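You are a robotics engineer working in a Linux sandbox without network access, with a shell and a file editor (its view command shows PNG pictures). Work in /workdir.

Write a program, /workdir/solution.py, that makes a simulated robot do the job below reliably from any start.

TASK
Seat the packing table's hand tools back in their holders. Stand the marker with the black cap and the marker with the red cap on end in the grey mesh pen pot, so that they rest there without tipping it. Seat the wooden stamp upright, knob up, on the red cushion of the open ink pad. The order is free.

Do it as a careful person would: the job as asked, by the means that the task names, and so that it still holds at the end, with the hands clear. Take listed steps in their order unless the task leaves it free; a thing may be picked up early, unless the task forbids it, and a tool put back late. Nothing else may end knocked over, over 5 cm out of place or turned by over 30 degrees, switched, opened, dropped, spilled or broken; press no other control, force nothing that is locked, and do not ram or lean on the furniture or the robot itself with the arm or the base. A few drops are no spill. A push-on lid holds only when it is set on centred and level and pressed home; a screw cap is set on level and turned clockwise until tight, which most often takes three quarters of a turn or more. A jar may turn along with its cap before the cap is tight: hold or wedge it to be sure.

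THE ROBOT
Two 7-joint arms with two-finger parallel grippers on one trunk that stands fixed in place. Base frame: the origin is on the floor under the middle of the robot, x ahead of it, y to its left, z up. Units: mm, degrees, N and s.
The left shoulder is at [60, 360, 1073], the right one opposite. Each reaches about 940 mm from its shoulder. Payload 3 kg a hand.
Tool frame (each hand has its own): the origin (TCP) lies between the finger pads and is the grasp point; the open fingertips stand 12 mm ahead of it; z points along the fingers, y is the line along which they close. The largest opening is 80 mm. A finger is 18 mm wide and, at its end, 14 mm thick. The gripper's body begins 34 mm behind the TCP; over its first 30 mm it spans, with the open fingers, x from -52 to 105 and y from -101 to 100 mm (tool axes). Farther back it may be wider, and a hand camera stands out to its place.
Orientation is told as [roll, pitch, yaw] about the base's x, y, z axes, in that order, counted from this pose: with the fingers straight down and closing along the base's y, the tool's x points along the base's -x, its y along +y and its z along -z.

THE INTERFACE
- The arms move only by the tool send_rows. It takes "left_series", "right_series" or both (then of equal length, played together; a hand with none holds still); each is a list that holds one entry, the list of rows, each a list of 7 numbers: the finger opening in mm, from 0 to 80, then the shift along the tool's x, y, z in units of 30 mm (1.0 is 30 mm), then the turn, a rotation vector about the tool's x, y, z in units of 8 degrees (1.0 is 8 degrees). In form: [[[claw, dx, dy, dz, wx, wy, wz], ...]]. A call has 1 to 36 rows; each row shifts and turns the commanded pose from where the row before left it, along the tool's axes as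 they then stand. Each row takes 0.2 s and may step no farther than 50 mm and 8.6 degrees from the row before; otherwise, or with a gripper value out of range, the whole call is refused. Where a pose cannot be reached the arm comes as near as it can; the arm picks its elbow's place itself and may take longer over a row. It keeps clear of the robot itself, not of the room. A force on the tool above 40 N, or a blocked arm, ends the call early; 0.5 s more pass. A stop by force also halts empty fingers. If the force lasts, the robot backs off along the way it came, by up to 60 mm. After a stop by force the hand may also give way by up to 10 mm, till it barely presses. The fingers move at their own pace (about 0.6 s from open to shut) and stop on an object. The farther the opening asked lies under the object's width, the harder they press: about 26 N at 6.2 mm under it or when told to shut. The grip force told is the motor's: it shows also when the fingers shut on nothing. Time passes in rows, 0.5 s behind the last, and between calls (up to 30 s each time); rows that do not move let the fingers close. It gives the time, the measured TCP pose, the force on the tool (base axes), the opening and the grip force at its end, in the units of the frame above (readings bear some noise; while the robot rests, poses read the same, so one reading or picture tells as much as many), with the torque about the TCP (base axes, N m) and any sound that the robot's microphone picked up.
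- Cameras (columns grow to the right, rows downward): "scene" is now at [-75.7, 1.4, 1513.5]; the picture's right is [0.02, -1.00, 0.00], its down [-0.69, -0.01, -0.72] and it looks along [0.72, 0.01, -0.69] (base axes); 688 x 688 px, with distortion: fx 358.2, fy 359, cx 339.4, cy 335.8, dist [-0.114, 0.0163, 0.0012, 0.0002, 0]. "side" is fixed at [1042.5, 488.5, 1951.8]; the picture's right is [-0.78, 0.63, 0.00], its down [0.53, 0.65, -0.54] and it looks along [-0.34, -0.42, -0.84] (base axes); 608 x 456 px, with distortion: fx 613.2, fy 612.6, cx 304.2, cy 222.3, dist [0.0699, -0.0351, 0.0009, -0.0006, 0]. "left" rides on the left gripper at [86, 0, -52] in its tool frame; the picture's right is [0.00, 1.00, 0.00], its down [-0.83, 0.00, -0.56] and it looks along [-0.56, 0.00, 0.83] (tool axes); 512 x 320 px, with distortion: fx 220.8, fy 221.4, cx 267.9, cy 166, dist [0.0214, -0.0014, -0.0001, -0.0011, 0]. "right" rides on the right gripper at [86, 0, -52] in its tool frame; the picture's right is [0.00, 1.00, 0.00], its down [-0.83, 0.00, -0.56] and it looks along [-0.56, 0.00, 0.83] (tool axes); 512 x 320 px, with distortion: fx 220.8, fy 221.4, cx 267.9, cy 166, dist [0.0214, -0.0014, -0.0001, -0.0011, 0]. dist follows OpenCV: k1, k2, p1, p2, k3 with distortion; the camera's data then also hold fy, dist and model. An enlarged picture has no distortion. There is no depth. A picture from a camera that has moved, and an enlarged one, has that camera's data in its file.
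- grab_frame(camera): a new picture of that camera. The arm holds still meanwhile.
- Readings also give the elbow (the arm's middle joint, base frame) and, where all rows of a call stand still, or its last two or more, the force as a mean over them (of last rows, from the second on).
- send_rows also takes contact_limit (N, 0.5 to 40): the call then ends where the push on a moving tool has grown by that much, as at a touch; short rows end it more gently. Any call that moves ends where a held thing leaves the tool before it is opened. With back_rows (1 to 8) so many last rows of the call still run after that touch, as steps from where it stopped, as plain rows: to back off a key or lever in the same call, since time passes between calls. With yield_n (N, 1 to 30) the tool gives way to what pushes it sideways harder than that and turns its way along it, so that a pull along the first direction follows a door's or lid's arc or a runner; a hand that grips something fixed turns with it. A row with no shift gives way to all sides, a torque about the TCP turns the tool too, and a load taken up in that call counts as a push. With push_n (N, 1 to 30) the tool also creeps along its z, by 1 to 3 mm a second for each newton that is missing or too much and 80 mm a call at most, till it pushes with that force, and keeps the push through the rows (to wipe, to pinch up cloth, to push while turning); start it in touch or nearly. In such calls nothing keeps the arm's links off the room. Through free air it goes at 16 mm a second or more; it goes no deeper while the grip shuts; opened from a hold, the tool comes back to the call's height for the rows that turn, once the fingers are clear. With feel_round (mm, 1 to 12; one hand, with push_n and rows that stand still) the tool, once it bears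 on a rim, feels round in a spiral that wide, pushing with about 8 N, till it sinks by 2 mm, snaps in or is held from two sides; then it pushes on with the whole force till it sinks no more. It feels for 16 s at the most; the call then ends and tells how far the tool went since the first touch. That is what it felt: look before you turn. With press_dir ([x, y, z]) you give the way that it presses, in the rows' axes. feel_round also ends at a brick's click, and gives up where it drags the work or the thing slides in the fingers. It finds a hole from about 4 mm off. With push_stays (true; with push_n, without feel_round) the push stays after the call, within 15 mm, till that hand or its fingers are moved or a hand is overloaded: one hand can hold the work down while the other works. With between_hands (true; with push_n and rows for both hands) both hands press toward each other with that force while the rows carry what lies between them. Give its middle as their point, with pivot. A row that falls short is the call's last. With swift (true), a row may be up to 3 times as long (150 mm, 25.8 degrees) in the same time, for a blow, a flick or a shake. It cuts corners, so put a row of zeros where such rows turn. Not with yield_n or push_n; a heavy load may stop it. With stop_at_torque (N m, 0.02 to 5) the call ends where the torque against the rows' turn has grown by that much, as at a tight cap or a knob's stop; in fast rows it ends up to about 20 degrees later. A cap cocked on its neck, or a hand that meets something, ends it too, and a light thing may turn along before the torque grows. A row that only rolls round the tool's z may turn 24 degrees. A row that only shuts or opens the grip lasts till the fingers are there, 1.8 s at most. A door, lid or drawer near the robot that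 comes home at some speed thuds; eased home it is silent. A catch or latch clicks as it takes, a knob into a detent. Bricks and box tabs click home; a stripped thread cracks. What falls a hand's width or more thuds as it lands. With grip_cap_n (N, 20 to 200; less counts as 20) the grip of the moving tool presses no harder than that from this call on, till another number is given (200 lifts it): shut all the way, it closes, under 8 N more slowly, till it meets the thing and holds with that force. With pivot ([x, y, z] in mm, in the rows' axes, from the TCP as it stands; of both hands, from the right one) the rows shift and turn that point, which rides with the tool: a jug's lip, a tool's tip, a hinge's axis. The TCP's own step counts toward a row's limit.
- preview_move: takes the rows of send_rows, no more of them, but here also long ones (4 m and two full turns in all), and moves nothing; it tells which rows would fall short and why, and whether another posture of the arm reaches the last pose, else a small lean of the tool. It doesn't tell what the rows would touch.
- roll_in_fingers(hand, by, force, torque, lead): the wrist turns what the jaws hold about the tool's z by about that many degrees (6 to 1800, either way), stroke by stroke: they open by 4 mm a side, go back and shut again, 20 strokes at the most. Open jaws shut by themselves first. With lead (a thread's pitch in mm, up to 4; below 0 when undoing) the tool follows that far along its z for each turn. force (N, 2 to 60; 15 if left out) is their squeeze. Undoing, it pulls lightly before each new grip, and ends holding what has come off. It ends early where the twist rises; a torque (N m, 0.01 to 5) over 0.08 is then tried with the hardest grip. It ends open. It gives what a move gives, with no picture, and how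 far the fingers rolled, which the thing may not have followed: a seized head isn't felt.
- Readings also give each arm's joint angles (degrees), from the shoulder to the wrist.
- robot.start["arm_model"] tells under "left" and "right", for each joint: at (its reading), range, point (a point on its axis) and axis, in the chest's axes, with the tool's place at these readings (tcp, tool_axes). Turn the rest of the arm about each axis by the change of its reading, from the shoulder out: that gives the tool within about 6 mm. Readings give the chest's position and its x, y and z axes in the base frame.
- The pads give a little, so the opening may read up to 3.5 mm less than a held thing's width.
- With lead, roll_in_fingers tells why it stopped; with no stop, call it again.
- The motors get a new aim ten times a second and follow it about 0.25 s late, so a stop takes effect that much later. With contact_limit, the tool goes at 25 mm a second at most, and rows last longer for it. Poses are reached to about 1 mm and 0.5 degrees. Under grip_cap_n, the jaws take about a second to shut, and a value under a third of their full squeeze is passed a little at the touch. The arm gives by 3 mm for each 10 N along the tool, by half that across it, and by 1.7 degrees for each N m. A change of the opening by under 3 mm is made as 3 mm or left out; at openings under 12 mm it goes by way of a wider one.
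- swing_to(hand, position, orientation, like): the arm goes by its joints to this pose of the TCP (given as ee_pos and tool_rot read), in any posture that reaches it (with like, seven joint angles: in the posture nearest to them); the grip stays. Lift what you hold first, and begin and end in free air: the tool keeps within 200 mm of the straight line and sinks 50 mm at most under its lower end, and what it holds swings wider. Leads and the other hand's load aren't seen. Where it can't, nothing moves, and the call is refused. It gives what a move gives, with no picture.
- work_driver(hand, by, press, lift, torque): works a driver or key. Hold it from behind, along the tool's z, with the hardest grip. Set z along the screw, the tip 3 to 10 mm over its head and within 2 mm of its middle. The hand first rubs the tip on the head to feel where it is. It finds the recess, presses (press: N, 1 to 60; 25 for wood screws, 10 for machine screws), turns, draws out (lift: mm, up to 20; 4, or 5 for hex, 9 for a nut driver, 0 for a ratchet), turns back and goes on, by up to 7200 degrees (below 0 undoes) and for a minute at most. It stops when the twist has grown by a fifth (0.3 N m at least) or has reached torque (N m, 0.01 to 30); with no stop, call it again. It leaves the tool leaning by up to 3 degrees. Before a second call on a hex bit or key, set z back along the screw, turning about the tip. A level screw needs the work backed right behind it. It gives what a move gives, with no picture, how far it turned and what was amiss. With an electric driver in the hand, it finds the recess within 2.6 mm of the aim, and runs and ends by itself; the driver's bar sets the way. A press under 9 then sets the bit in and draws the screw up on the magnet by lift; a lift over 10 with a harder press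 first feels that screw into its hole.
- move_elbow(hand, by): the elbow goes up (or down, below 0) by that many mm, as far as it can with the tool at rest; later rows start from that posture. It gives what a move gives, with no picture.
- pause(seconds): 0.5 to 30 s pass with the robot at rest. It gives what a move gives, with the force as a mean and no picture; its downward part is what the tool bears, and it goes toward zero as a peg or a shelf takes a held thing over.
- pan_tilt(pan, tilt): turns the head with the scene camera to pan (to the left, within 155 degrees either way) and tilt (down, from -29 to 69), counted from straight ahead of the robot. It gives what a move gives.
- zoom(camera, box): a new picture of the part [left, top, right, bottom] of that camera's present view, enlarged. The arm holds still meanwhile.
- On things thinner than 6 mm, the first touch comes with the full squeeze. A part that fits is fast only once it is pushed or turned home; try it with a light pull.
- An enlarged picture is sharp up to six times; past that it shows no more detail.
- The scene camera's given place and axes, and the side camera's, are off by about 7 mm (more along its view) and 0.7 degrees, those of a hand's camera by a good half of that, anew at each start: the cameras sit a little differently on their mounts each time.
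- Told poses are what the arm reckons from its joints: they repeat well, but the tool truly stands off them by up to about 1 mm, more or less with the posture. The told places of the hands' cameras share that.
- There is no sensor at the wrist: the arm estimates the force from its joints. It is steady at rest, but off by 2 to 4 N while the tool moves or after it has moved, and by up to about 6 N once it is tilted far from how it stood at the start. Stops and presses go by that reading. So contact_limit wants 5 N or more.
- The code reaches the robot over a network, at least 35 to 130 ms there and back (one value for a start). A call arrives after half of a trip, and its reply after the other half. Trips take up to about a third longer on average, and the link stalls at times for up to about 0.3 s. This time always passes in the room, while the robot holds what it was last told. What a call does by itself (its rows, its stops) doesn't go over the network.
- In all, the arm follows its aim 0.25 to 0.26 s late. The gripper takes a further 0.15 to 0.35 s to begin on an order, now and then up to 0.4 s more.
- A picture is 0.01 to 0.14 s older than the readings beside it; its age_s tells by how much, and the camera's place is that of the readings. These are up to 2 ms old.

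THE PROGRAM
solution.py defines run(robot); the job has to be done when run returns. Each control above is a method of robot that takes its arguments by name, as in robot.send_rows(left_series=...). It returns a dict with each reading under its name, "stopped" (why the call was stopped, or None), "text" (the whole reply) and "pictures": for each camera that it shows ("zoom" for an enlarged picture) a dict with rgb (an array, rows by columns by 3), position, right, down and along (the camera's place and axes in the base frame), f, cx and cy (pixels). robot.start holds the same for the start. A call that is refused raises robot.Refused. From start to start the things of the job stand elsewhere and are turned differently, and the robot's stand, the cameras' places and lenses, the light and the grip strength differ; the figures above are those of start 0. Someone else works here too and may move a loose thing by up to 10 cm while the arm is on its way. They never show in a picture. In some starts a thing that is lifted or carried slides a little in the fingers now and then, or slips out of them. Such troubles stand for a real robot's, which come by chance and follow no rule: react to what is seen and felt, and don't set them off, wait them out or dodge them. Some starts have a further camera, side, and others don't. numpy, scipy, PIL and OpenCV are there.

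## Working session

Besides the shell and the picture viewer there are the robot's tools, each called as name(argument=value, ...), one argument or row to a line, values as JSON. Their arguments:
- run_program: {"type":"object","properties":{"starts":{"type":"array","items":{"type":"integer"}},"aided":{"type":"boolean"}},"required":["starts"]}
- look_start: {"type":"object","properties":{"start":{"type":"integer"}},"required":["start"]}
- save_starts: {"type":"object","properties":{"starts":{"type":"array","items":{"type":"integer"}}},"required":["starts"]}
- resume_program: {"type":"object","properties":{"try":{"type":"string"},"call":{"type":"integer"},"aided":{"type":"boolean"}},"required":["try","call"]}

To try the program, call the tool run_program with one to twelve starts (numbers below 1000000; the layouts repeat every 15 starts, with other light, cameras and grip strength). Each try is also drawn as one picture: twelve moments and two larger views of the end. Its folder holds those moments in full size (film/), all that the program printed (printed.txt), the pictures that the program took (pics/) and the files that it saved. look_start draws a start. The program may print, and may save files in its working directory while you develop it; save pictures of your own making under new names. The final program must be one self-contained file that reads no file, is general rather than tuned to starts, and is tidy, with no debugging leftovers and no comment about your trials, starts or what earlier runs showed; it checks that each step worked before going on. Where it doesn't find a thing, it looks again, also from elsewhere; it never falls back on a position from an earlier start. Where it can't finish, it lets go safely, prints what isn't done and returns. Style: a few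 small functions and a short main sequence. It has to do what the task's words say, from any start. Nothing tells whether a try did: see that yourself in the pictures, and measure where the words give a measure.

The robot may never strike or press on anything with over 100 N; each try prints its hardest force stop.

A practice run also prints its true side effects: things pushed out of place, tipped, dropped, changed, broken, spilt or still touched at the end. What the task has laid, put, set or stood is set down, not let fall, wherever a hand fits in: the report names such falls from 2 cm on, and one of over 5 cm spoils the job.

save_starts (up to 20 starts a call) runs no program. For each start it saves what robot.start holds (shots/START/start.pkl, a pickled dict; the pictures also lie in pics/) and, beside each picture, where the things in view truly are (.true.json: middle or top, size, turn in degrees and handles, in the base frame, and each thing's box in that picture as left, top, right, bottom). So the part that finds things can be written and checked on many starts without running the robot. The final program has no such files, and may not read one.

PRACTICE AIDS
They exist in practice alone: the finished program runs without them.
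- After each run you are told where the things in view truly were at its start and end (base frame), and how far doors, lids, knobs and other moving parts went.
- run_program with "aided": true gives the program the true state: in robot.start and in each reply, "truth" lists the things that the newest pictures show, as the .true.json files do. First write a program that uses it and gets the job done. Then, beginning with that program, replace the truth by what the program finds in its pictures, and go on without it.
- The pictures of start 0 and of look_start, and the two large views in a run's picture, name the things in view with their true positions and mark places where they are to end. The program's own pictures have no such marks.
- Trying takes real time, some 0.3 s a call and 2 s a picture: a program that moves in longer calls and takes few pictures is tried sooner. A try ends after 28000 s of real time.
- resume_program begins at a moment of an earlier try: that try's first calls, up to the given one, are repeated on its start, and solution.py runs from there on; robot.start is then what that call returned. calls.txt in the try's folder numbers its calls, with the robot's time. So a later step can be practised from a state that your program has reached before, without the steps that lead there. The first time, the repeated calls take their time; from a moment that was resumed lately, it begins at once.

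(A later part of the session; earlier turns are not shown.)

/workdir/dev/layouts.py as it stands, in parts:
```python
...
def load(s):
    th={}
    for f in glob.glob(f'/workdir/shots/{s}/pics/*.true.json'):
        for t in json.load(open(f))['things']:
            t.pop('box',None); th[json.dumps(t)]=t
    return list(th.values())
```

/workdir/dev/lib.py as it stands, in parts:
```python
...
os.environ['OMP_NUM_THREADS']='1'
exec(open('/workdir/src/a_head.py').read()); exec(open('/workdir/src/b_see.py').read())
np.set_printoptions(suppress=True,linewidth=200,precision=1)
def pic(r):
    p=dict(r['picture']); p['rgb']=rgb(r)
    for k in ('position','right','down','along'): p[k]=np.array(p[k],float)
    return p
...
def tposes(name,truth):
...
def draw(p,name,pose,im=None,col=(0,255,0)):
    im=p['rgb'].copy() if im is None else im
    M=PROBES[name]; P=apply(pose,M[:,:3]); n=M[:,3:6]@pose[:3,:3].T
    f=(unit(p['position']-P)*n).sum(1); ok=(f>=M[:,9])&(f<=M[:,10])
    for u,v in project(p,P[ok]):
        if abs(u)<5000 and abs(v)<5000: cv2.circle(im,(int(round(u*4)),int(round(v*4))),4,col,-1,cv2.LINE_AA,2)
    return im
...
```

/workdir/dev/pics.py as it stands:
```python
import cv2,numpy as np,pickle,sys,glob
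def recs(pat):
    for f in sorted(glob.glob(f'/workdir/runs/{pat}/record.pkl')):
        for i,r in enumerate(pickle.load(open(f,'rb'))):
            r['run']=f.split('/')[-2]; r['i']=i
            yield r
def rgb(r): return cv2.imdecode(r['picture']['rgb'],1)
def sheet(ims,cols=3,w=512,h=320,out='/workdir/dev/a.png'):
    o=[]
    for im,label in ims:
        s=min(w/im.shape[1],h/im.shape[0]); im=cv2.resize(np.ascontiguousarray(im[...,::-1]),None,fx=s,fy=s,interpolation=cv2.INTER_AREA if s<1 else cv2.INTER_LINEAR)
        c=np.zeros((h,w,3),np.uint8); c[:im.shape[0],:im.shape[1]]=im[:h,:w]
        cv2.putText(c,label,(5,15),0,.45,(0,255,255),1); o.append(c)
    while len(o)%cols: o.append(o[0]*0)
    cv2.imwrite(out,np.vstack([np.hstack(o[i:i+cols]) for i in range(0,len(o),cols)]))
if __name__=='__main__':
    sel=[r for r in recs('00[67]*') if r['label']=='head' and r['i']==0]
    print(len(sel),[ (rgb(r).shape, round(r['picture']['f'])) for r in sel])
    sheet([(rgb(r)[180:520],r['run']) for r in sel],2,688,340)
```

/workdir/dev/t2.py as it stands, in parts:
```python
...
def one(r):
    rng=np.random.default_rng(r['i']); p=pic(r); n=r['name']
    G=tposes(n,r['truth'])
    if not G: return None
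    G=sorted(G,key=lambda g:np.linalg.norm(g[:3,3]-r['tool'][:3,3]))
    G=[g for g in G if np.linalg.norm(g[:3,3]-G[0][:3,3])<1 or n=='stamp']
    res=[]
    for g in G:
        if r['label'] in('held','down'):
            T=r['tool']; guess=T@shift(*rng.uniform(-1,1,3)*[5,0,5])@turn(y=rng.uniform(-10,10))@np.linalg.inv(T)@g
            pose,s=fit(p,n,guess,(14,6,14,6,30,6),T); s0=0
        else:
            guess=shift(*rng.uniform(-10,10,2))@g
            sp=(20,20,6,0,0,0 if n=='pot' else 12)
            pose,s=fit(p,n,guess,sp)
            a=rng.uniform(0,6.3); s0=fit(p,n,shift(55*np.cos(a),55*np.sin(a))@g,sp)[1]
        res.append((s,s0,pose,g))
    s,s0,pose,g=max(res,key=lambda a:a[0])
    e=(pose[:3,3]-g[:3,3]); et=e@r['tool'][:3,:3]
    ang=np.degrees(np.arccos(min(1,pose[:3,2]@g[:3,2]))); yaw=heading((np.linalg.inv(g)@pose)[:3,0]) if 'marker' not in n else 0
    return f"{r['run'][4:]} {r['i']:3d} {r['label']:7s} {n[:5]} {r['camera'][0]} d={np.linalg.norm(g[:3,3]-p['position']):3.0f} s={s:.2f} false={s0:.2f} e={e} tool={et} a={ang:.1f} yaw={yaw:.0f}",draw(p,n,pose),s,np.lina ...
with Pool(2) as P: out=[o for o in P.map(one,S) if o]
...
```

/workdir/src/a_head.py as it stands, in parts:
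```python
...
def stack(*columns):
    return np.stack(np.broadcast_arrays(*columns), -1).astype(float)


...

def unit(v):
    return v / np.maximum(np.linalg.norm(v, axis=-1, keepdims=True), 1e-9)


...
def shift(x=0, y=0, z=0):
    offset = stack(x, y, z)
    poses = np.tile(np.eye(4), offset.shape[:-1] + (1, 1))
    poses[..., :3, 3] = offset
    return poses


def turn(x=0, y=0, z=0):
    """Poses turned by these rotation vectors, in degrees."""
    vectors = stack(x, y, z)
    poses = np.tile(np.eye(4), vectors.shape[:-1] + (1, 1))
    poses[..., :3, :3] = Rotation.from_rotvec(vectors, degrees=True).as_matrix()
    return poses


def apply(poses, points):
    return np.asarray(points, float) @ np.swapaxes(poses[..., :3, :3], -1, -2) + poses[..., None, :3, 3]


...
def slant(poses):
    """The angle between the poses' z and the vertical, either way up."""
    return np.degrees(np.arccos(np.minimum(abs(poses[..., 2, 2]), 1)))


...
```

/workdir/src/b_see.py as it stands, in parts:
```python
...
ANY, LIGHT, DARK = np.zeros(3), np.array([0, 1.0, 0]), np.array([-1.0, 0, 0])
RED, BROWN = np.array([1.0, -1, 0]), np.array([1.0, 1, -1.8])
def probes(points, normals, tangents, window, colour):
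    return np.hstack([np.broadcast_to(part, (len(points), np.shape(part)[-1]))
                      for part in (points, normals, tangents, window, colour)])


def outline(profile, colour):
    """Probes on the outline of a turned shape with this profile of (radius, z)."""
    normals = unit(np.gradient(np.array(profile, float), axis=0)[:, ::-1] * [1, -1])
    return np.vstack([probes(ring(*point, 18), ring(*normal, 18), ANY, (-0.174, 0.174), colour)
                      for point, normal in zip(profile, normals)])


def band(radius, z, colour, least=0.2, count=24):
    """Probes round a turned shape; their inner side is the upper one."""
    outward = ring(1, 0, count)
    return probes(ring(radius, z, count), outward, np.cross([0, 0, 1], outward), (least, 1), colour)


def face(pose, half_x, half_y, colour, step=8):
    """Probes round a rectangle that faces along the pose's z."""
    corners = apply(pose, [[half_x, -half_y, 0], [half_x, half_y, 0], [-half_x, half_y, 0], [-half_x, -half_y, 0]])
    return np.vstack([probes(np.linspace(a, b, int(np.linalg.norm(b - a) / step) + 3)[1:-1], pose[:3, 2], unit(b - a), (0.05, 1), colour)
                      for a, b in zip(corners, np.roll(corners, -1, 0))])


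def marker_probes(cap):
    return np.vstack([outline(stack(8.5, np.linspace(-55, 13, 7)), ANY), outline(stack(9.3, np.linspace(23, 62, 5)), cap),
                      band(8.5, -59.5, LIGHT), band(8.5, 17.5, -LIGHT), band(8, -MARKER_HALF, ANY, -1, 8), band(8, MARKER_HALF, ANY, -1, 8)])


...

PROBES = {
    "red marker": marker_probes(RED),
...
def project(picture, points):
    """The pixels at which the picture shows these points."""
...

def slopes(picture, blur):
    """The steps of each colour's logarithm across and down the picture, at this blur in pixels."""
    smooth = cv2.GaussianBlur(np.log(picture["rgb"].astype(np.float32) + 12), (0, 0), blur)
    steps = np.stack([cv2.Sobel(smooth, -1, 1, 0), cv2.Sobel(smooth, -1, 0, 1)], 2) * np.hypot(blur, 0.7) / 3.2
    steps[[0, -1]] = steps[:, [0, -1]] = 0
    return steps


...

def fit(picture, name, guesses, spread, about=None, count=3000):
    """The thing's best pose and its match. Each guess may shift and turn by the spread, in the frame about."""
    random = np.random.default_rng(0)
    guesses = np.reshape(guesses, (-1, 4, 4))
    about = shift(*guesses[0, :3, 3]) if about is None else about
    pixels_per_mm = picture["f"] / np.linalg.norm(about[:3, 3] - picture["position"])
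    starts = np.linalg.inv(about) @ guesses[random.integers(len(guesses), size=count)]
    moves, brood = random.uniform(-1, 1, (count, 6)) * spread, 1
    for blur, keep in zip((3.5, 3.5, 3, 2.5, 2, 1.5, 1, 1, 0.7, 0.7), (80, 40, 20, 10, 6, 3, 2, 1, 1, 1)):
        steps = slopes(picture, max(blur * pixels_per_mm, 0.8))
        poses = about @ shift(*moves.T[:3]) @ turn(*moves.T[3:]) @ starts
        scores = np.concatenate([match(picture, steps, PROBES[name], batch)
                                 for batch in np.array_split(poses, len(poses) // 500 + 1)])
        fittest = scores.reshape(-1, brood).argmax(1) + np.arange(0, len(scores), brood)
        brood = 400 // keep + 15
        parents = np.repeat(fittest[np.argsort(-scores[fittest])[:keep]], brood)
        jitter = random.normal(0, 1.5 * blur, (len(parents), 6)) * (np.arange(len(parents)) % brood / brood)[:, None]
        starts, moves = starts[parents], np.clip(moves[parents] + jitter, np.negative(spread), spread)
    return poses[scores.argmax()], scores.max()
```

View /workdir/dev/a.png

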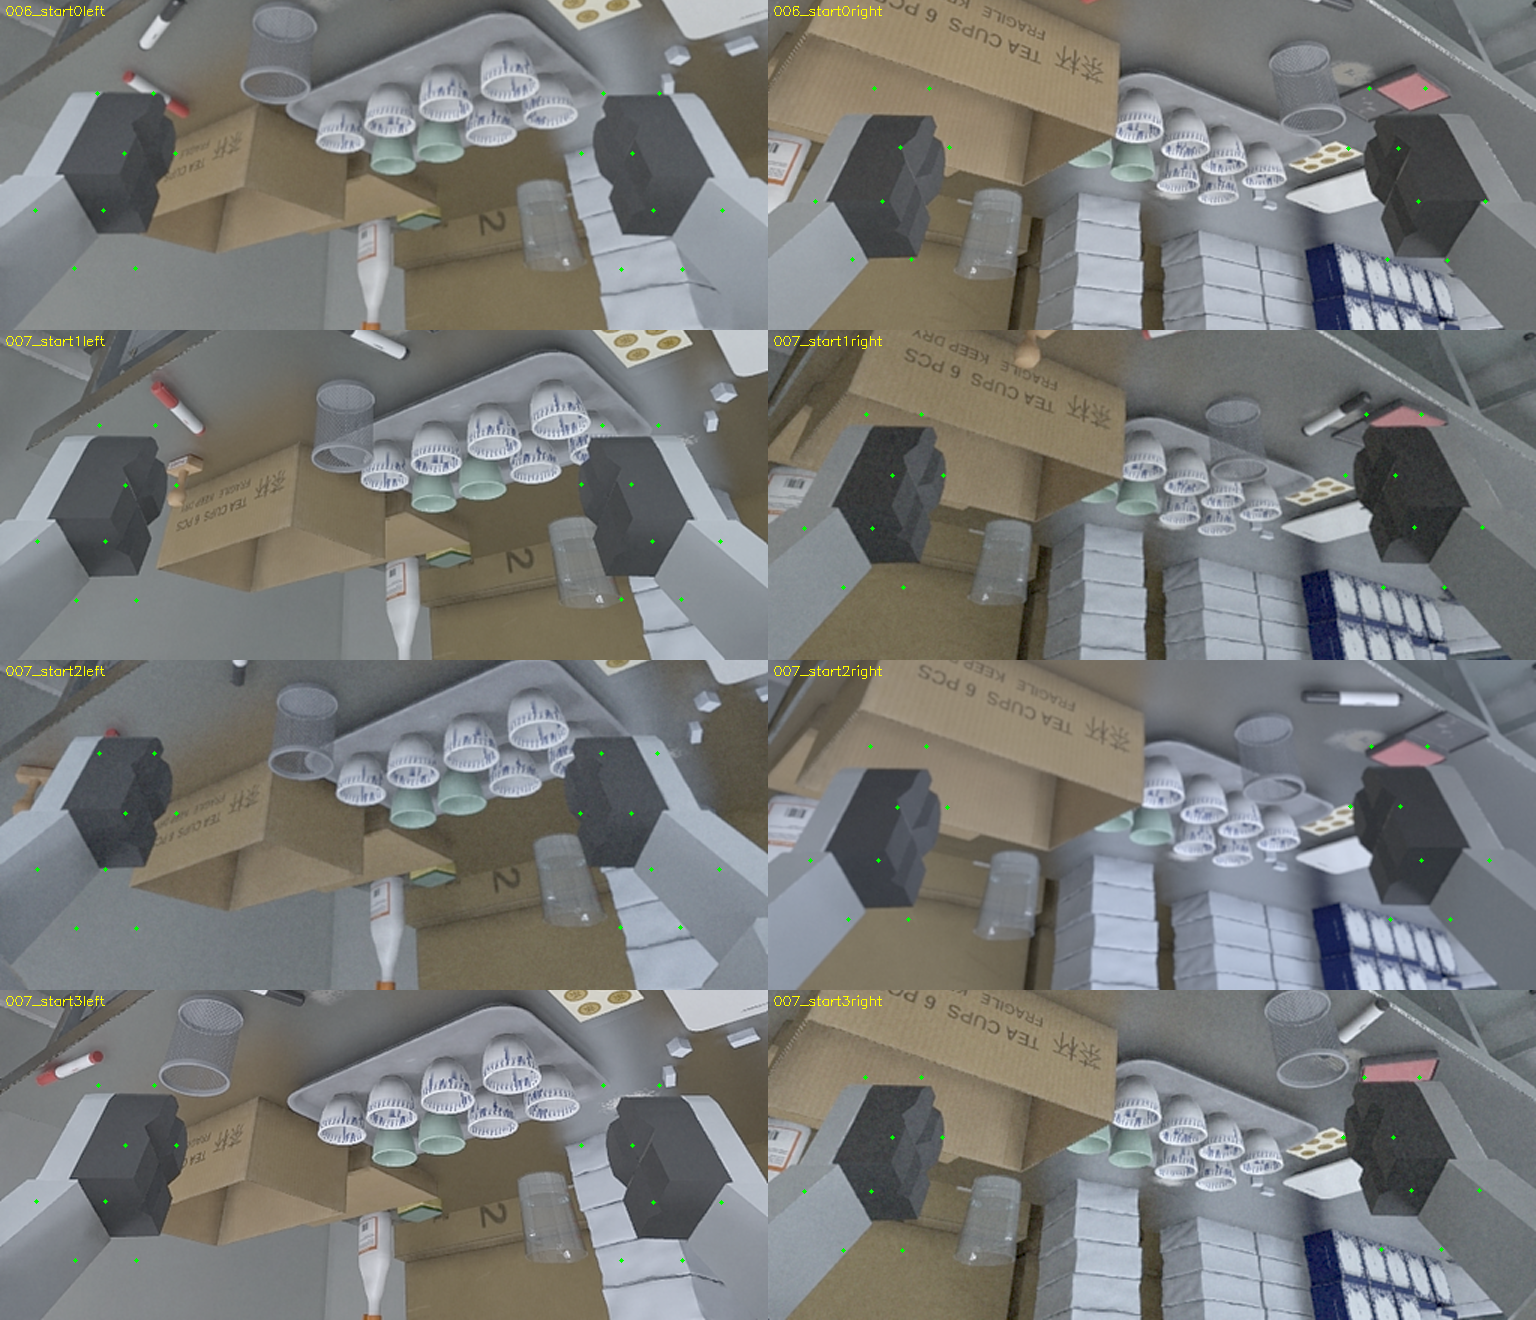

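```bash
cd /workdir && python3 - <<'EOF'
s=open('src/b_see.py').read()
a=s.index('def face('); b=s.index('def marker_probes')
s=s[:a]+'''def border(corners, normal, colour, step):
    """Probes along a line through these corners; their inner side is on its left."""
    return np.vstack([probes(np.linspace(a, b, int(np.linalg.norm(b - a) / step) + 3)[1:-1], normal, unit(b - a), (0.05, 1), colour)
                      for a, b in itertools.pairwise(corners)])


def face(pose, x, y, colour, step):
    """Probes round a rectangle of these half sizes that faces along the pose's z."""
    return border(apply(pose, stack([x, x, -x, -x, x], [-y, y, y, -y, -y], 0)), pose[:3, 2], colour, step)


'''+s[b:]
s=s.replace('PROBES = {','''FINGER = stack([-9, -9, 9, 9, 9], [43, 50, 50, 50, 42], [-6, -6, -6, 10, 10])
PROBES = {
    "fingers": np.vstack([border(pad, (1, 0, 0), DARK, 1) for pad in (FINGER, FINGER[::-1] * [1, -1, 1])]),''')
a=s.index('def slopes(')
s=s[:a]+'''def sample(image, pixels):
    """The image's values at these pixels; zero outside it."""
    rows = np.resize(pixels.astype(np.float32), (len(pixels) // 1000 + 1, 1000, 2))
    return cv2.remap(image, rows, None, cv2.INTER_LINEAR).reshape(-1, image.shape[2])[:len(pixels)]


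def slopes(picture, blur):
    """The steps in each colour's logarithm across and down the picture, at this blur in pixels."""
    smooth = cv2.GaussianBlur(np.log(picture["rgb"].astype(np.float32) + 12), (0, 0), blur)
    return [cv2.Sobel(smooth, -1, *way, scale=np.hypot(blur, 0.7) / 3.2) for way in ((1, 0), (0, 1))]


def match(picture, steps, model, poses):
    """How well the picture's edges agree with the probes at each pose: 1 at best, 0 by chance."""
    points, normals, tangents, windows, colours = np.split(model, [3, 6, 9, 11], 1)
    places, turned = apply(poses, points), np.swapaxes(poses[:, :3, :3], 1, 2)
    sights = picture["position"] - places
    facing = dot(normals @ turned, sights) / np.sqrt(dot(sights, sights))
    which, probe = shown = np.nonzero((facing >= windows[:, 0]) & (facing <= windows[:, 1]))
    outward = np.cross((tangents @ turned)[shown], sights[shown]) + (normals * ~tangents.any(1)[:, None] @ turned)[shown]
    x, y = unit(outward @ np.transpose([picture["right"], picture["down"]])).T[..., None]
    pixels = project(picture, places[shown])
    right, down = (sample(step, pixels) for step in steps)
    across, along, colour = right * x + down * y, right * y - down * x, colours[probe]
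    signed = colours.any(1)[probe]
    across = np.where(signed, -dot(across, colour), np.sqrt(dot(across, across) / 2))
    along = np.where(signed, dot(along, colour), np.sqrt(dot(along, along) / 2))
    agree = np.where(signed, across, across - along) / np.sqrt(across ** 2 + np.where(signed, 6, 1) * along ** 2 + EPS ** 2)
    return np.bincount(which, agree, len(poses)) / np.maximum(np.bincount(which, None, len(poses)), 1)


EPS = 0.15
'''+s[s.index('def fit('):]
open('src/b_see.py','w').write(s)
s=open('src/a_head.py').read()
s=s.replace('''def unit(v):
    return v / np.maximum(np.linalg.norm(v, axis=-1, keepdims=True), 1e-9)''','''def dot(a, b):
    return np.einsum("...i,...i", a, b)


def unit(v):
    return v / np.sqrt(dot(v, v) + 1e-18)[..., None]''')
open('src/a_head.py','w').write(s)
EOF
cd dev && cat > t3.py <<'EOF'
from lib import *
R=[r for r in recs('00[67]*') if r['label'] in('fingers','park')]
ims=[]; seen={}; cal={}
for r in R:
    k=(r['run'],r['camera'],r['label']); seen[k]=seen.get(k,0)+1
    if seen[k]>2: continue
    p=pic(r); t=time.time(); T=r['tool']
    pose,s=fit(p,'fingers',T,(10,10,10,0,0,0),T,1000)
    e=(np.linalg.inv(T)@pose)[:3,3]
    print(k,round(s,2),e,round(time.time()-t,2))
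    if r['label']=='fingers': ims.append((draw(p,'fingers',pose)[120:],r['run']+r['camera']))
    elif seen[k]==1: cal[k[:2]]=e
pickle.dump(cal,open('cal.pkl','wb'))
sheet(ims[:8],2,768,300)
EOF
python3 t3.py
```

```text
('006_start0', 'left', 'park') 0.94 [0.  0.8 2.6] 0.43
('006_start0', 'left', 'fingers') 0.94 [0.1 0.8 2.5] 0.46
('006_start0', 'right', 'park') 0.95 [-1.6  0.9 -1.7] 0.34
('006_start0', 'right', 'fingers') 0.95 [-1.6  1.1 -1.7] 0.32
('006_start0', 'left', 'park') 0.94 [-0.1  0.6  2.6] 0.3
('006_start0', 'right', 'park') 0.95 [-1.5  0.8 -1.7] 0.29
('007_start1', 'left', 'park') 0.94 [-2.4 -1.5  2.1] 0.29
('007_start1', 'left', 'fingers') 0.95 [-2.4 -1.3  2. ] 0.32
('007_start1', 'right', 'park') 0.94 [-2.6  0.9  2.3] 0.3
('007_start1', 'right', 'fingers') 0.95 [-2.4  1.1  2.2] 0.34
('007_start1', 'left', 'park') 0.94 [-2.4 -1.5  2.1] 0.3
('007_start1', 'right', 'park') 0.94 [-2.4  1.1  2.5] 0.32
('007_start2', 'left', 'park') 0.93 [-2.  -2.4  8.4] 0.3
('007_start2', 'left', 'fingers') 0.92 [-2.  -2.2  8.2] 0.31
('007_start2', 'right', 'park') 0.93 [-3.4 -0.6  1. ] 0.29
('007_start2', 'right', 'fingers') 0.95 [-3.3 -0.4  0.9] 0.32
('007_start2', 'left', 'park') 0.92 [-1.9 -2.3  8.3] 0.29
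('007_start2', 'right', 'park') 0.94 [-3.2 -0.8  0.8] 0.31
('007_start3', 'left', 'park') 0.94 [-0.9  3.   1. ] 0.3
('007_start3', 'left', 'fingers') 0.94 [-0.9  3.1  0.9] 0.33
('007_start3', 'right', 'park') 0.93 [-3.   0.1  4. ] 0.33
('007_start3', 'right', 'fingers') 0.93 [-3.   0.3  4. ] 0.38
('007_start3', 'left', 'park') 0.94 [-0.9  3.2  1. ] 0.31
('007_start3', 'right', 'park') 0.92 [-3. -0.  4.] 0.29
('007_start4', 'left', 'park') 0.93 [-0.6 -0.8 -4.2] 0.32
('007_start4', 'left', 'fingers') 0.92 [-0.7 -0.6 -4.2] 0.35
('007_start4', 'right', 'park') 0.82 [-8.  -0.7 10. ] 0.31
('007_start4', 'right', 'fingers') 0.78 [-8.3 -0.4 10. ] 0.35
('007_start4', 'left', 'park') 0.94 [-0.5 -0.7 -4.2] 0.33
('007_start4', 'right', 'park') 0.82 [-8.2 -0.6 10. ] 0.3
('007_start5', 'left', 'park') 0.92 [-1.5  1.5  3.4] 0.29
('007_start5', 'left', 'fingers') 0.92 [-1.4  1.6  3.3] 0.32
('007_start5', 'right', 'park') 0.95 [-1.4  3.   1. ] 0.28
('007_start5', 'right', 'fingers') 0.95 [-1.4  3.1  0.8] 0.31
('007_start5', 'left', 'park') 0.92 [-1.5  1.5  3.4] 0.28
('007_start5', 'right', 'park') 0.95 [-1.5  2.5  0.8] 0.27
('007_start6', 'left', 'park') 0.94 [-2.  -2.5  0.6] 0.33
('007_start6', 'left', 'fingers') 0.95 [-2.2 -2.3  0.7] 0.37
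('007_start6', 'right', 'park') 0.93 [-4.   4.8  5.9] 0.3
('007_start6', 'right', 'fingers') 0.94 [-3.9  4.9  5.8] 0.34
('007_start6', 'left', 'park') 0.94 [-2.  -2.5  0.7] 0.32
('007_start6', 'right', 'park') 0.92 [-4.   4.6  5.9] 0.29
('007_start7', 'left', 'park') 0.95 [-3.8 -0.4  2.6] 0.28
('007_start7', 'left', 'fingers') 0.95 [-3.8 -0.2  2.6] 0.31
('007_start7', 'right', 'park') 0.93 [ 0.7 -4.5 -2.4] 0.28
('007_start7', 'right', 'fingers') 0.93 [ 0.8 -4.3 -2.5] 0.3
('007_start7', 'left', 'park') 0.95 [-3.8 -0.3  2.6] 0.28
('007_start7', 'right', 'park') 0.93 [ 0.5 -4.5 -2.7] 0.27
('007_start8', 'left', 'park') 0.95 [-1.4  3.8  3. ] 0.3
('007_start8', 'left', 'fingers') 0.95 [-1.3  4.   2.9] 0.34
('007_start8', 'right', 'park') 0.94 [-5.7  1.5 -0.2] 0.31
('007_start8', 'right', 'fingers') 0.94 [-5.7  1.6 -0.3] 0.3
('007_start8', 'left', 'park') 0.95 [-1.4  3.8  3. ] 0.28
('007_start8', 'right', 'park') 0.94 [-5.6  1.5 -0.4] 0.28
```

View /workdir/dev/a.png

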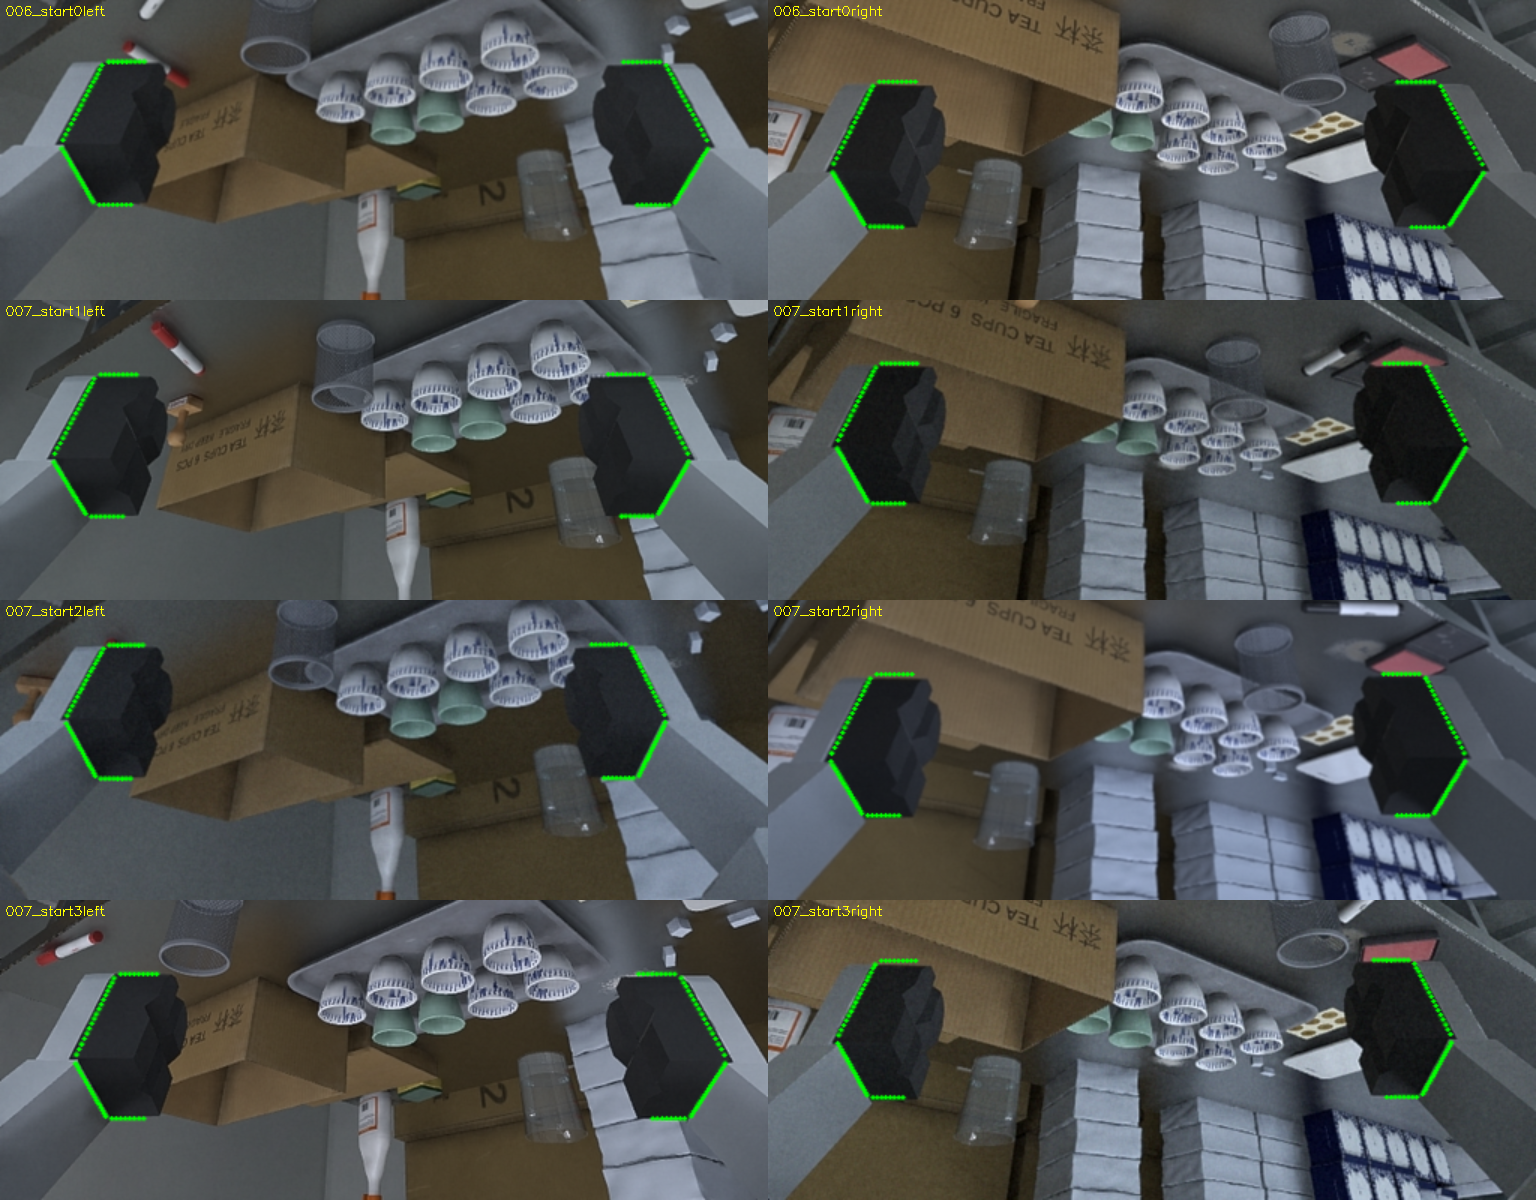

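```bash
cd /workdir && sed -i 's/\[43, 50, 50, 50, 42\], \[-6, -6, -6, 10, 10\]/[42, 48, 48, 48, 41], [-6, -6, -6, 9, 9]/' src/b_see.py && cd dev && cat > cal.py <<'EOF'
from lib import *
cal={}
for r in recs('0*'):
    k=(r['run'],r['camera'])
    if r['label']=='park' and k not in cal:
        T=r['tool']; pose,s=fit(pic(r),'fingers',T,(16,16,16,0,0,0),T,2000); cal[k]=(np.linalg.inv(T)@pose)[:3,3]; print(k,round(s,2),cal[k])
print(np.mean(list(cal.values()),0))
pickle.dump(cal,open('cal.pkl','wb'))
EOF
python3 cal.py | tail -4
cat >> lib.py <<'EOF'
CAL=pickle.load(open('/workdir/dev/cal.pkl','rb'))
def cpic(r):
    p=pic(r)
    if (r['run'],r['camera']) in CAL: p['position']=p['position']-r['tool'][:3,:3]@CAL[r['run'],r['camera']]
    return p
EOF
sed -i 's/p=pic(r); n=r/p=cpic(r); n=r/; s/,draw(p,n,pose),s,np.linalg.norm(e),ang/,draw(p,n,pose),s,np.linalg.norm(e),ang,et,s0/' t2.py
cat >> t2.py <<'EOF'
E=np.array([o[5] for o in out]); print('median',np.median(E,0),'std',E.std(0),'angle',np.percentile([o[4] for o in out],[50,90,100]),'min s',np.round(np.percentile([o[2]*100 for o in out],[0,10,50])),'max false',np.round(np.percentile([o[6]*100 for o in out],[50,90,100])))
EOF
export OMP_NUM_THREADS=1; python3 t2.py pick marker | tail -1;  python3 t2.py pick stamp | tail -1; python3 t2.py holder,parkzoom pad | cut -c1-130;  python3 t2.py holder,parkzoom pot | cut -c1-130
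```

```text
('007_start7', 'right') 0.94 [ 4.1 -4.3 -4. ]
('007_start8', 'left') 0.96 [2.1 3.6 1.1]
('007_start8', 'right') 0.95 [-2.   1.4 -2.1]
[1.1 0.4 0.3]
median [-0.8  0.1 -0.4] std [2.  1.9 2.5] angle [0.5 1.  1.5] min s [35. 63. 72.] max false [20. 28. 38.]
median [-1.7 -0.4  4.2] std [1.4 0.8 2.1] angle [0. 0. 0.] min s [16. 22. 41.] max false [10. 17. 28.]
start0  12 parkzoom pad l d=581 s=0.82 false=0.34 e=[ 2.6 -1.4 -5.2] tool=[-1.7  0.6  5.7] a=0.0 yaw=-1
start1  12 parkzoom pad l d=582 s=0.82 false=0.29 e=[ 2.6 -3.8 -2.8] tool=[-3.7 -1.2  3.7] a=0.0 yaw=0
start1  32 holder  pad l d=180 s=0.52 false=0.25 e=[-2.1 -0.2  4.1] tool=[ 1.4  1.1 -4.3] a=0.0 yaw=-0
start2  12 parkzoom pad l d=582 s=0.79 false=0.31 e=[ 1.5 -3.  -2.9] tool=[-2.4 -1.4  3.5] a=0.0 yaw=1
start3  12 parkzoom pad l d=595 s=0.88 false=0.17 e=[-1.   3.2 -0. ] tool=[ 2.8  1.8 -0.5] a=0.0 yaw=-0
start3  19 holder  pad r d=252 s=0.58 false=0.09 e=[-3.6 -2.   1.6] tool=[ 2.6 -2.4 -2.5] a=0.0 yaw=-2
start4  12 parkzoom pad l d=589 s=0.83 false=0.34 e=[ 3.  -1.7  1.6] tool=[-3.7  0.6 -0.9] a=0.0 yaw=-1
start4  19 holder  pad l d=177 s=0.60 false=0.25 e=[1.2 1.8 2.8] tool=[ 0.6  1.7 -3. ] a=0.0 yaw=-0
start5  12 parkzoom pad l d=558 s=0.82 false=0.18 e=[-0.4  5.9  6. ] tool=[ 2.7  4.3 -6.7] a=0.0 yaw=-0
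start5  19 holder  pad r d=247 s=0.77 false=0.10 e=[-1.6 -2.7  0.2] tool=[ 2.7 -1.4 -0.8] a=0.0 yaw=-1
start6  12 parkzoom pad l d=588 s=0.81 false=0.30 e=[-6.2  1.6  5.3] tool=[ 4.6 -2.7 -6.4] a=0.0 yaw=-1
start6  19 holder  pad r d=252 s=0.58 false=0.16 e=[-5.2 -1.4  3.8] tool=[ 4.3  1.5 -4.8] a=0.0 yaw=-1
start7  12 parkzoom pad l d=564 s=0.83 false=0.31 e=[ 3.3 -1.6 -3.1] tool=[-2.9  0.9  3.7] a=0.0 yaw=-0
start7  19 holder  pad r d=177 s=0.60 false=0.13 e=[-3.3 -2.7  3.8] tool=[ 2.9  1.  -4.8] a=0.0 yaw=2
start8  12 parkzoom pad l d=617 s=0.83 false=0.21 e=[-9.2  2.   5.2] tool=[ 7.  -4.4 -6.8] a=0.0 yaw=0
start8  32 holder  pad l d=181 s=0.59 false=0.28 e=[-0.   0.9  2.8] tool=[ 0.4 -0.5 -2.8] a=0.0 yaw=1
median [ 2.   0.6 -2.7] std [3.1 2.1 3.9] angle [0. 0. 0.] min s [52. 58. 80.] max false [25. 32. 34.]
start0  10 parkzoom pot l d=723 s=0.59 false=0.15 e=[ 2.6 -6.4 -5.3] tool=[-4.9 -3.2  6.5] a=0.0 yaw=0
start0  30 holder  pot r d=243 s=0.18 false=0.08 e=[-7.8 18.  -6. ] tool=[-5.4  7.8 18.2] a=0.0 yaw=0
start0  45 holder  pot r d=282 s=0.10 false=0.08 e=[ 14.6 -11.4  -6. ] tool=[-5.7 -2.5 18.5] a=0.0 yaw=0
start1  10 parkzoom pot l d=796 s=0.56 false=0.26 e=[ 1.3 -3.8  1.6] tool=[-3.7 -2.1 -0.9] a=0.0 yaw=0
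start1  56 holder  pot l d=280 s=0.47 false=0.15 e=[-0.1 -0.3  3.5] tool=[-1.1 -0.3 -3.3] a=0.0 yaw=0
start2  10 parkzoom pot l d=760 s=0.58 false=0.15 e=[-0.4 -2.6  0.2] tool=[-1.4 -2.3  0.1] a=0.0 yaw=0
start2  49 holder  pot r d=284 s=0.40 false=0.21 e=[ 2.8  4.8 -6. ] tool=[-3.5  0.   7.4] a=0.0 yaw=0
start3  10 parkzoom pot r d=724 s=0.56 false=0.10 e=[3.6 0.3 1.6] tool=[-3.2 -2.1 -0.9] a=0.0 yaw=0
start3  56 holder  pot l d=279 s=0.39 false=0.11 e=[-4.2 -4.9 -3.3] tool=[-4.2 -2.8  5.2] a=0.0 yaw=0
start3  71 holder  pot r d=333 s=0.42 false=0.21 e=[-4.4 -1.3  5.3] tool=[ 2.  -2.4 -6.2] a=0.0 yaw=0
start4  10 parkzoom pot r d=666 s=0.58 false=0.09 e=[ 2.8  1.  -0.4] tool=[-2.6 -1.1  1. ] a=0.0 yaw=0
start4  34 holder  pot l d=277 s=0.45 false=0.14 e=[ 2.2 -0.5  2.1] tool=[-2.5  1.2 -1.4] a=0.0 yaw=0
start4 103 holder  pot r d=338 s=0.41 false=0.12 e=[-2.7 -3.6  6. ] tool=[ 2.4 -0.7 -7.1] a=0.0 yaw=0
start5  10 parkzoom pot r d=560 s=0.60 false=0.11 e=[-6.9 -5.8  6. ] tool=[ 7.6  0.  -7.7] a=0.0 yaw=0
start5  47 holder  pot r d=284 s=0.57 false=0.18 e=[ 4.1 -2.1  5. ] tool=[ 2.7 -1.4 -6.1] a=0.0 yaw=0
start6  10 parkzoom pot r d=659 s=0.54 false=0.08 e=[-3.8 -2.1  1.2] tool=[ 3.9  0.8 -2.1] a=0.0 yaw=0
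start6  55 holder  pot r d=286 s=0.44 false=0.19 e=[ 0.9 -0.5  2.2] tool=[-0.9 -1.  -2. ] a=0.0 yaw=0
start7  10 parkzoom pot r d=702 s=0.53 false=0.08 e=[-2.8 -2.6  0. ] tool=[ 3.7 -0.2 -0.8] a=0.0 yaw=0
start7  34 holder  pot r d=278 s=0.42 false=0.19 e=[ 0.6 -0.1  2.6] tool=[-1.2 -0.5 -2.3] a=0.0 yaw=0
start8  10 parkzoom pot r d=767 s=0.53 false=0.10 e=[-6.4 -5.8  4. ] tool=[ 7.6 -0.4 -5.7] a=0.0 yaw=0
start8  60 holder  pot r d=286 s=0.51 false=0.14 e=[-0.3 -1.7  4. ] tool=[ 0.4 -0.1 -4.3] a=0.0 yaw=0
start8  75 holder  pot r d=329 s=0.38 false=0.17 e=[-2.1 -0.2  2.1] tool=[ 1.4  0.4 -2.6] a=0.0 yaw=0
median [-1.2 -0.6 -1.7] std [3.8 2.2 7. ] angle [0. 0. 0.] min s [10. 39. 49.] max false [14. 21. 26.]
```

View /workdir/dev/a.png

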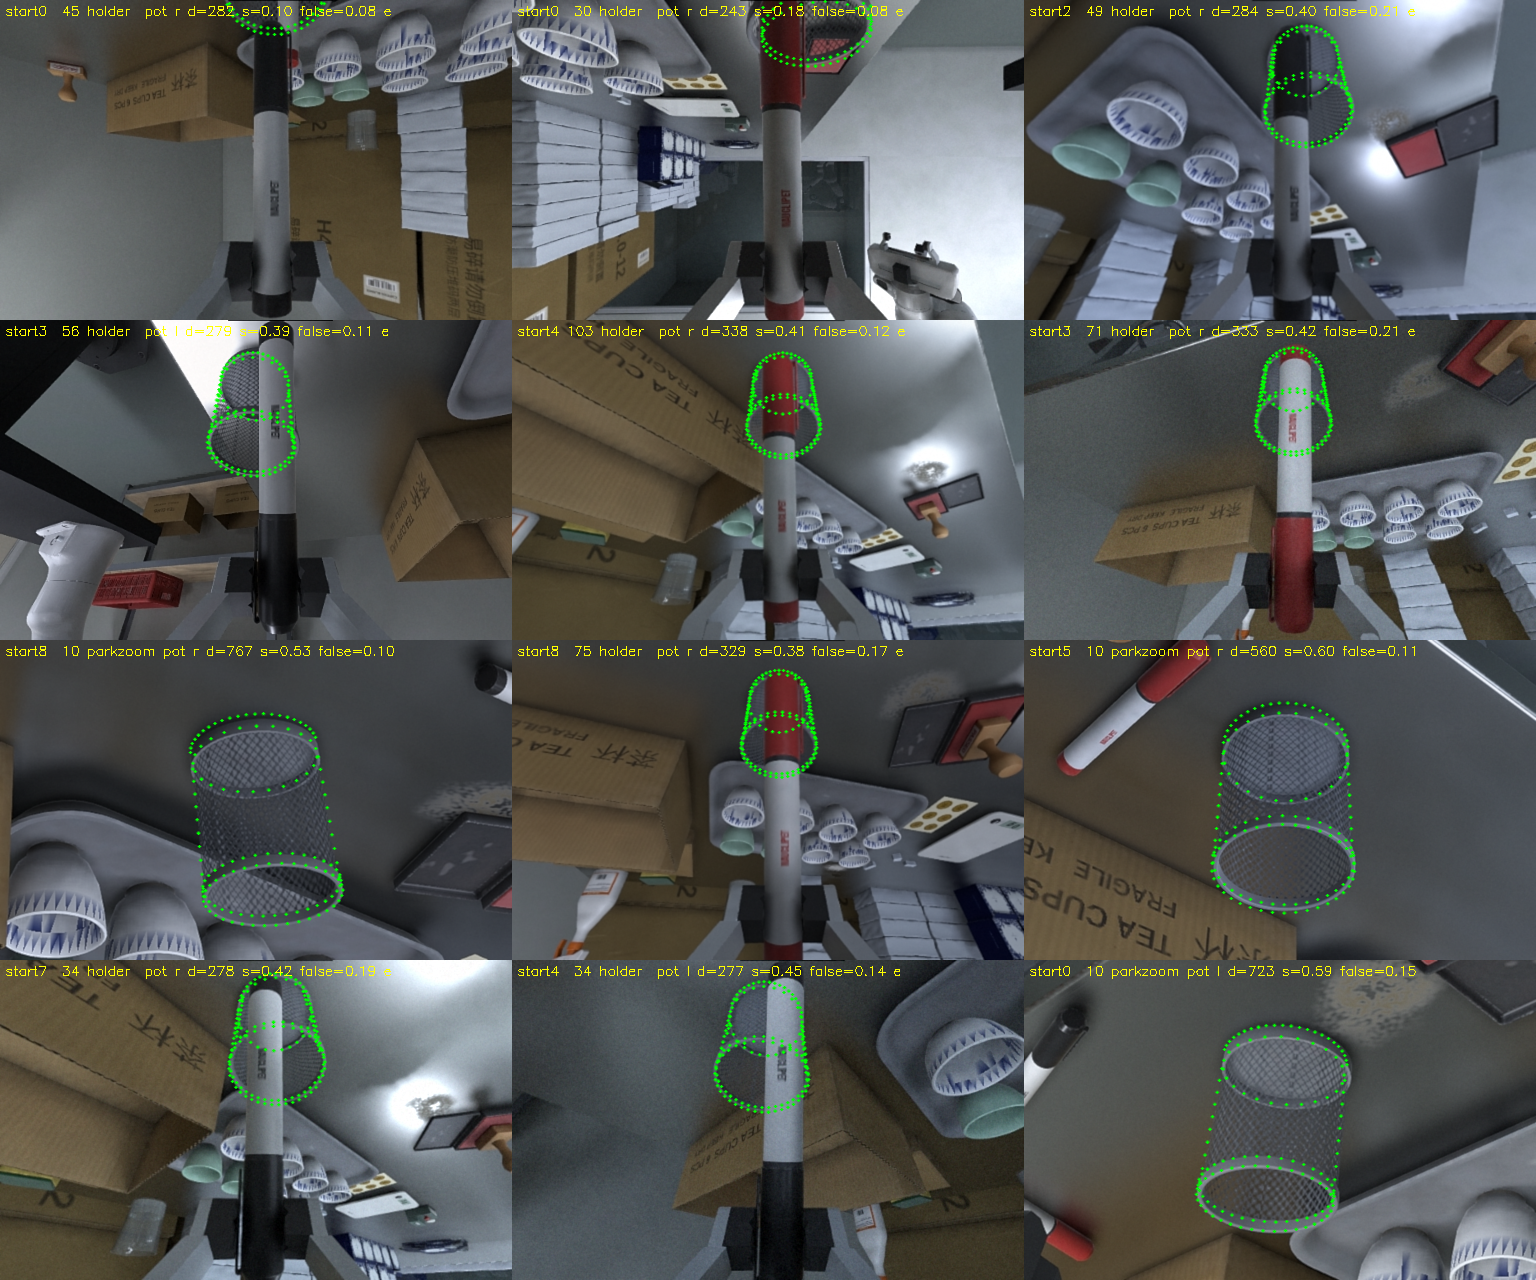

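```bash
cd /workdir/dev && cat > dims.py <<'EOF'
from lib import *
from multiprocessing import Pool
from scipy.optimize import minimize
def stamp(d):
    x,y,top,bot,tr,tz=d[:6]; z=(top-bot)/2; block=shift(z=top-z); c=ANY
    handle=list(zip(d[6:],(27,33,39,45,51,57,63,69,74)))
    return np.vstack([outline(handle,c),band(tr,tz,ANY,-1,12),face(block@shift(z=z),x,y,c,7)]+[face(block@turn(z=a)@shift(x)@turn(y=90),z,y,c,7) for a in(0,180)]+[face(block@turn(z=a)@shift(y=y)@turn(-90),x,z,c,7) for a in(0,180)])
def marker(d):
    return np.vstack([outline(stack(d[0],np.linspace(-55,13,7)),ANY),outline(stack(d[1],np.linspace(23,62,5)),ANY),band(d[0],d[2],LIGHT),band(d[0],d[3],-LIGHT),band(d[4],d[5],ANY,-1,8),band(d[6],d[7],ANY,-1,8)])
def pot(d):
    return np.vstack([outline(stack(d[0],np.linspace(10,90,10)),ANY),band(d[1],d[2],ANY,0,48),band(d[3],d[4],ANY,-1,36),band(d[5],d[6],ANY,-1,36),band(d[7],d[8],ANY,-1,24)])
def pad(d):
    return np.vstack([face(shift(z=d[0]),d[1],d[2],RED,4),face(shift(0,d[3],d[4]),d[5],d[6],ANY,12)])
J={'stamp':(stamp,[29,16,21,4,10,77,8,7,6.5,7.5,10.5,13.3,14.7,14.2,12]),'marker':(marker,[8.5,9.3,-59.5,17.5,8,-67.5,8,67.5]),'pot':(pot,[39.5,40,0,40,98,40,92,39,8]),'pad':(pad,[14,49.5,30.5,72,6,55,36])}
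def job(kind):
    f,d=J[kind]; d=np.array(d,float); seen=set(); S=[]
    for r in recs('007*'):
        if r['name'] and kind in r['name'] and r['label'] in('pick','parkzoom','holder'):
            k=(r['run'],r['name'],tuple(np.round(r['tool'][:3,3]/8)))
            G=tposes(r['name'],r['truth'])
            if k in seen or not G or (r['label']=='parkzoom' and kind=='marker'): continue
            seen.add(k); g=min(G,key=lambda g:np.linalg.norm(g[:3,3]-r['tool'][:3,3]))
            if kind=='stamp' and slant(g)>5: continue
            p=cpic(r); S.append([p,slopes(p,max(.9,.6*p['f']/np.linalg.norm(g[:3,3]-p['position']))),g,g,r])
    S=S[:36]
    for it in range(3):
        PROBES['x']=f(d)
        for s in S: s[3],_=fit(s[0],'x',s[2],(8,8,0,0,0,0 if kind=='pot' else 4),count=300)
        E=np.array([(np.linalg.inv(s[2])@s[3])[:3,3] for s in S]); Et=np.array([(s[3]-s[2])[:3,3]@s[4]['tool'][:3,:3] for s in S])
        cost=lambda d:-np.mean([match(s[0],s[1],M,s[3][None])[0] for M in [f(d)] for s in S])
        print(kind,len(S),round(cost(d),3),d,'own',np.median(E,0),'tool',np.median(Et,0),Et.std(0),flush=True)
        for i in range(len(d)):
            c=[d+np.eye(len(d))[i]*x for x in np.arange(-2,2.1,.4)]; d=min(c,key=cost)
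    print(kind,d)
with Pool(2) as P: P.map(job,J,1)
EOF
OMP_NUM_THREADS=1 python3 dims.py
```

```text
marker 36 -0.674 [  8.5   9.3 -59.5  17.5   8.  -67.5   8.   67.5] own [0.  1.2 0.8] tool [-0.6  0.1 -0. ] [1.2 2.  1.1]
stamp 36 -0.544 [29.  16.  21.   4.  10.  77.   8.   7.   6.5  7.5 10.5 13.3 14.7 14.2 12. ] own [ 0.4 -0.3  0. ] tool [-0.5 -0.2  0.2] [2.3 1.2 0.7]
marker 36 -0.688 [  8.1   9.3 -59.9  17.9   8.  -67.5   7.2  67.5] own [0.  1.2 0.8] tool [-0.6  0.1 -0.1] [1.1 2.  1. ]
stamp 36 -0.619 [28.6 16.  20.6  6.  10.4 75.4  8.   6.6  6.5  7.5  9.7 12.5 14.3 14.2 11.6] own [ 0.3 -0.3  0. ] tool [0.  0.1 0. ] [2.2 1.2 0.6]
marker 36 -0.69 [  8.1   9.3 -59.9  17.9   8.  -67.5   6.8  67.5] own [0.  1.3 0.7] tool [-0.4  0.1 -0.1] [1.1 2.  1. ]
marker [  8.1   9.3 -59.9  17.9   8.  -67.5   6.8  67.5]
pot 19 -0.472 [39.5 40.   0.  40.  98.  40.  92.  39.   8. ] own [ 1.4 -1.1  0. ] tool [-0.9 -0.6  0.3] [2.4 1.4 0.6]
stamp 36 -0.627 [28.6 16.  20.6  6.  10.8 75.4  7.6  6.2  6.1  7.1  9.3 12.5 14.3 14.2 11.6] own [ 0.3 -0.2  0. ] tool [ 0.   0.1 -0. ] [2.2 1.1 0.6]
pot 19 -0.505 [39.5 40.  -0.  40.  98.  40.  94.  39.8  8. ] own [ 1.7 -0.5  0. ] tool [-0.9  0.1  0.3] [3.3 1.6 0.7]
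stamp [28.6 16.  20.6  6.  10.8 75.4  7.6  6.2  6.1  7.1  9.3 12.5 14.3 14.2 11.6]
pad 15 -0.702 [14.  49.5 30.5 72.   6.  55.  36. ] own [ 1.1 -0.5  0. ] tool [ 0.3 -0.1 -0. ] [2.3 1.8 0.5]
pad 15 -0.723 [13.6 49.5 30.9 72.   6.4 55.  36. ] own [-0.5 -0.2  0. ] tool [-0.4  0.3  0. ] [2.6 1.7 0.6]
pot 19 -0.554 [39.5 40.4 -0.  40.  98.  40.  95.2 41.8  8.4] own [ 1.3 -0.1  0. ] tool [-1.2 -0.5  0.3] [2.8 1.5 0.7]
pad 15 -0.742 [13.2 49.9 31.3 72.   6.8 54.6 36. ] own [-0.5  0.1  0. ] tool [-1.4 -0.3  0.2] [2.5 1.8 0.5]
pad [12.8 49.9 31.7 72.   6.8 54.6 36. ]
pot [39.5 40.4 -0.  40.  97.6 40.  95.2 41.8  8.4]
```

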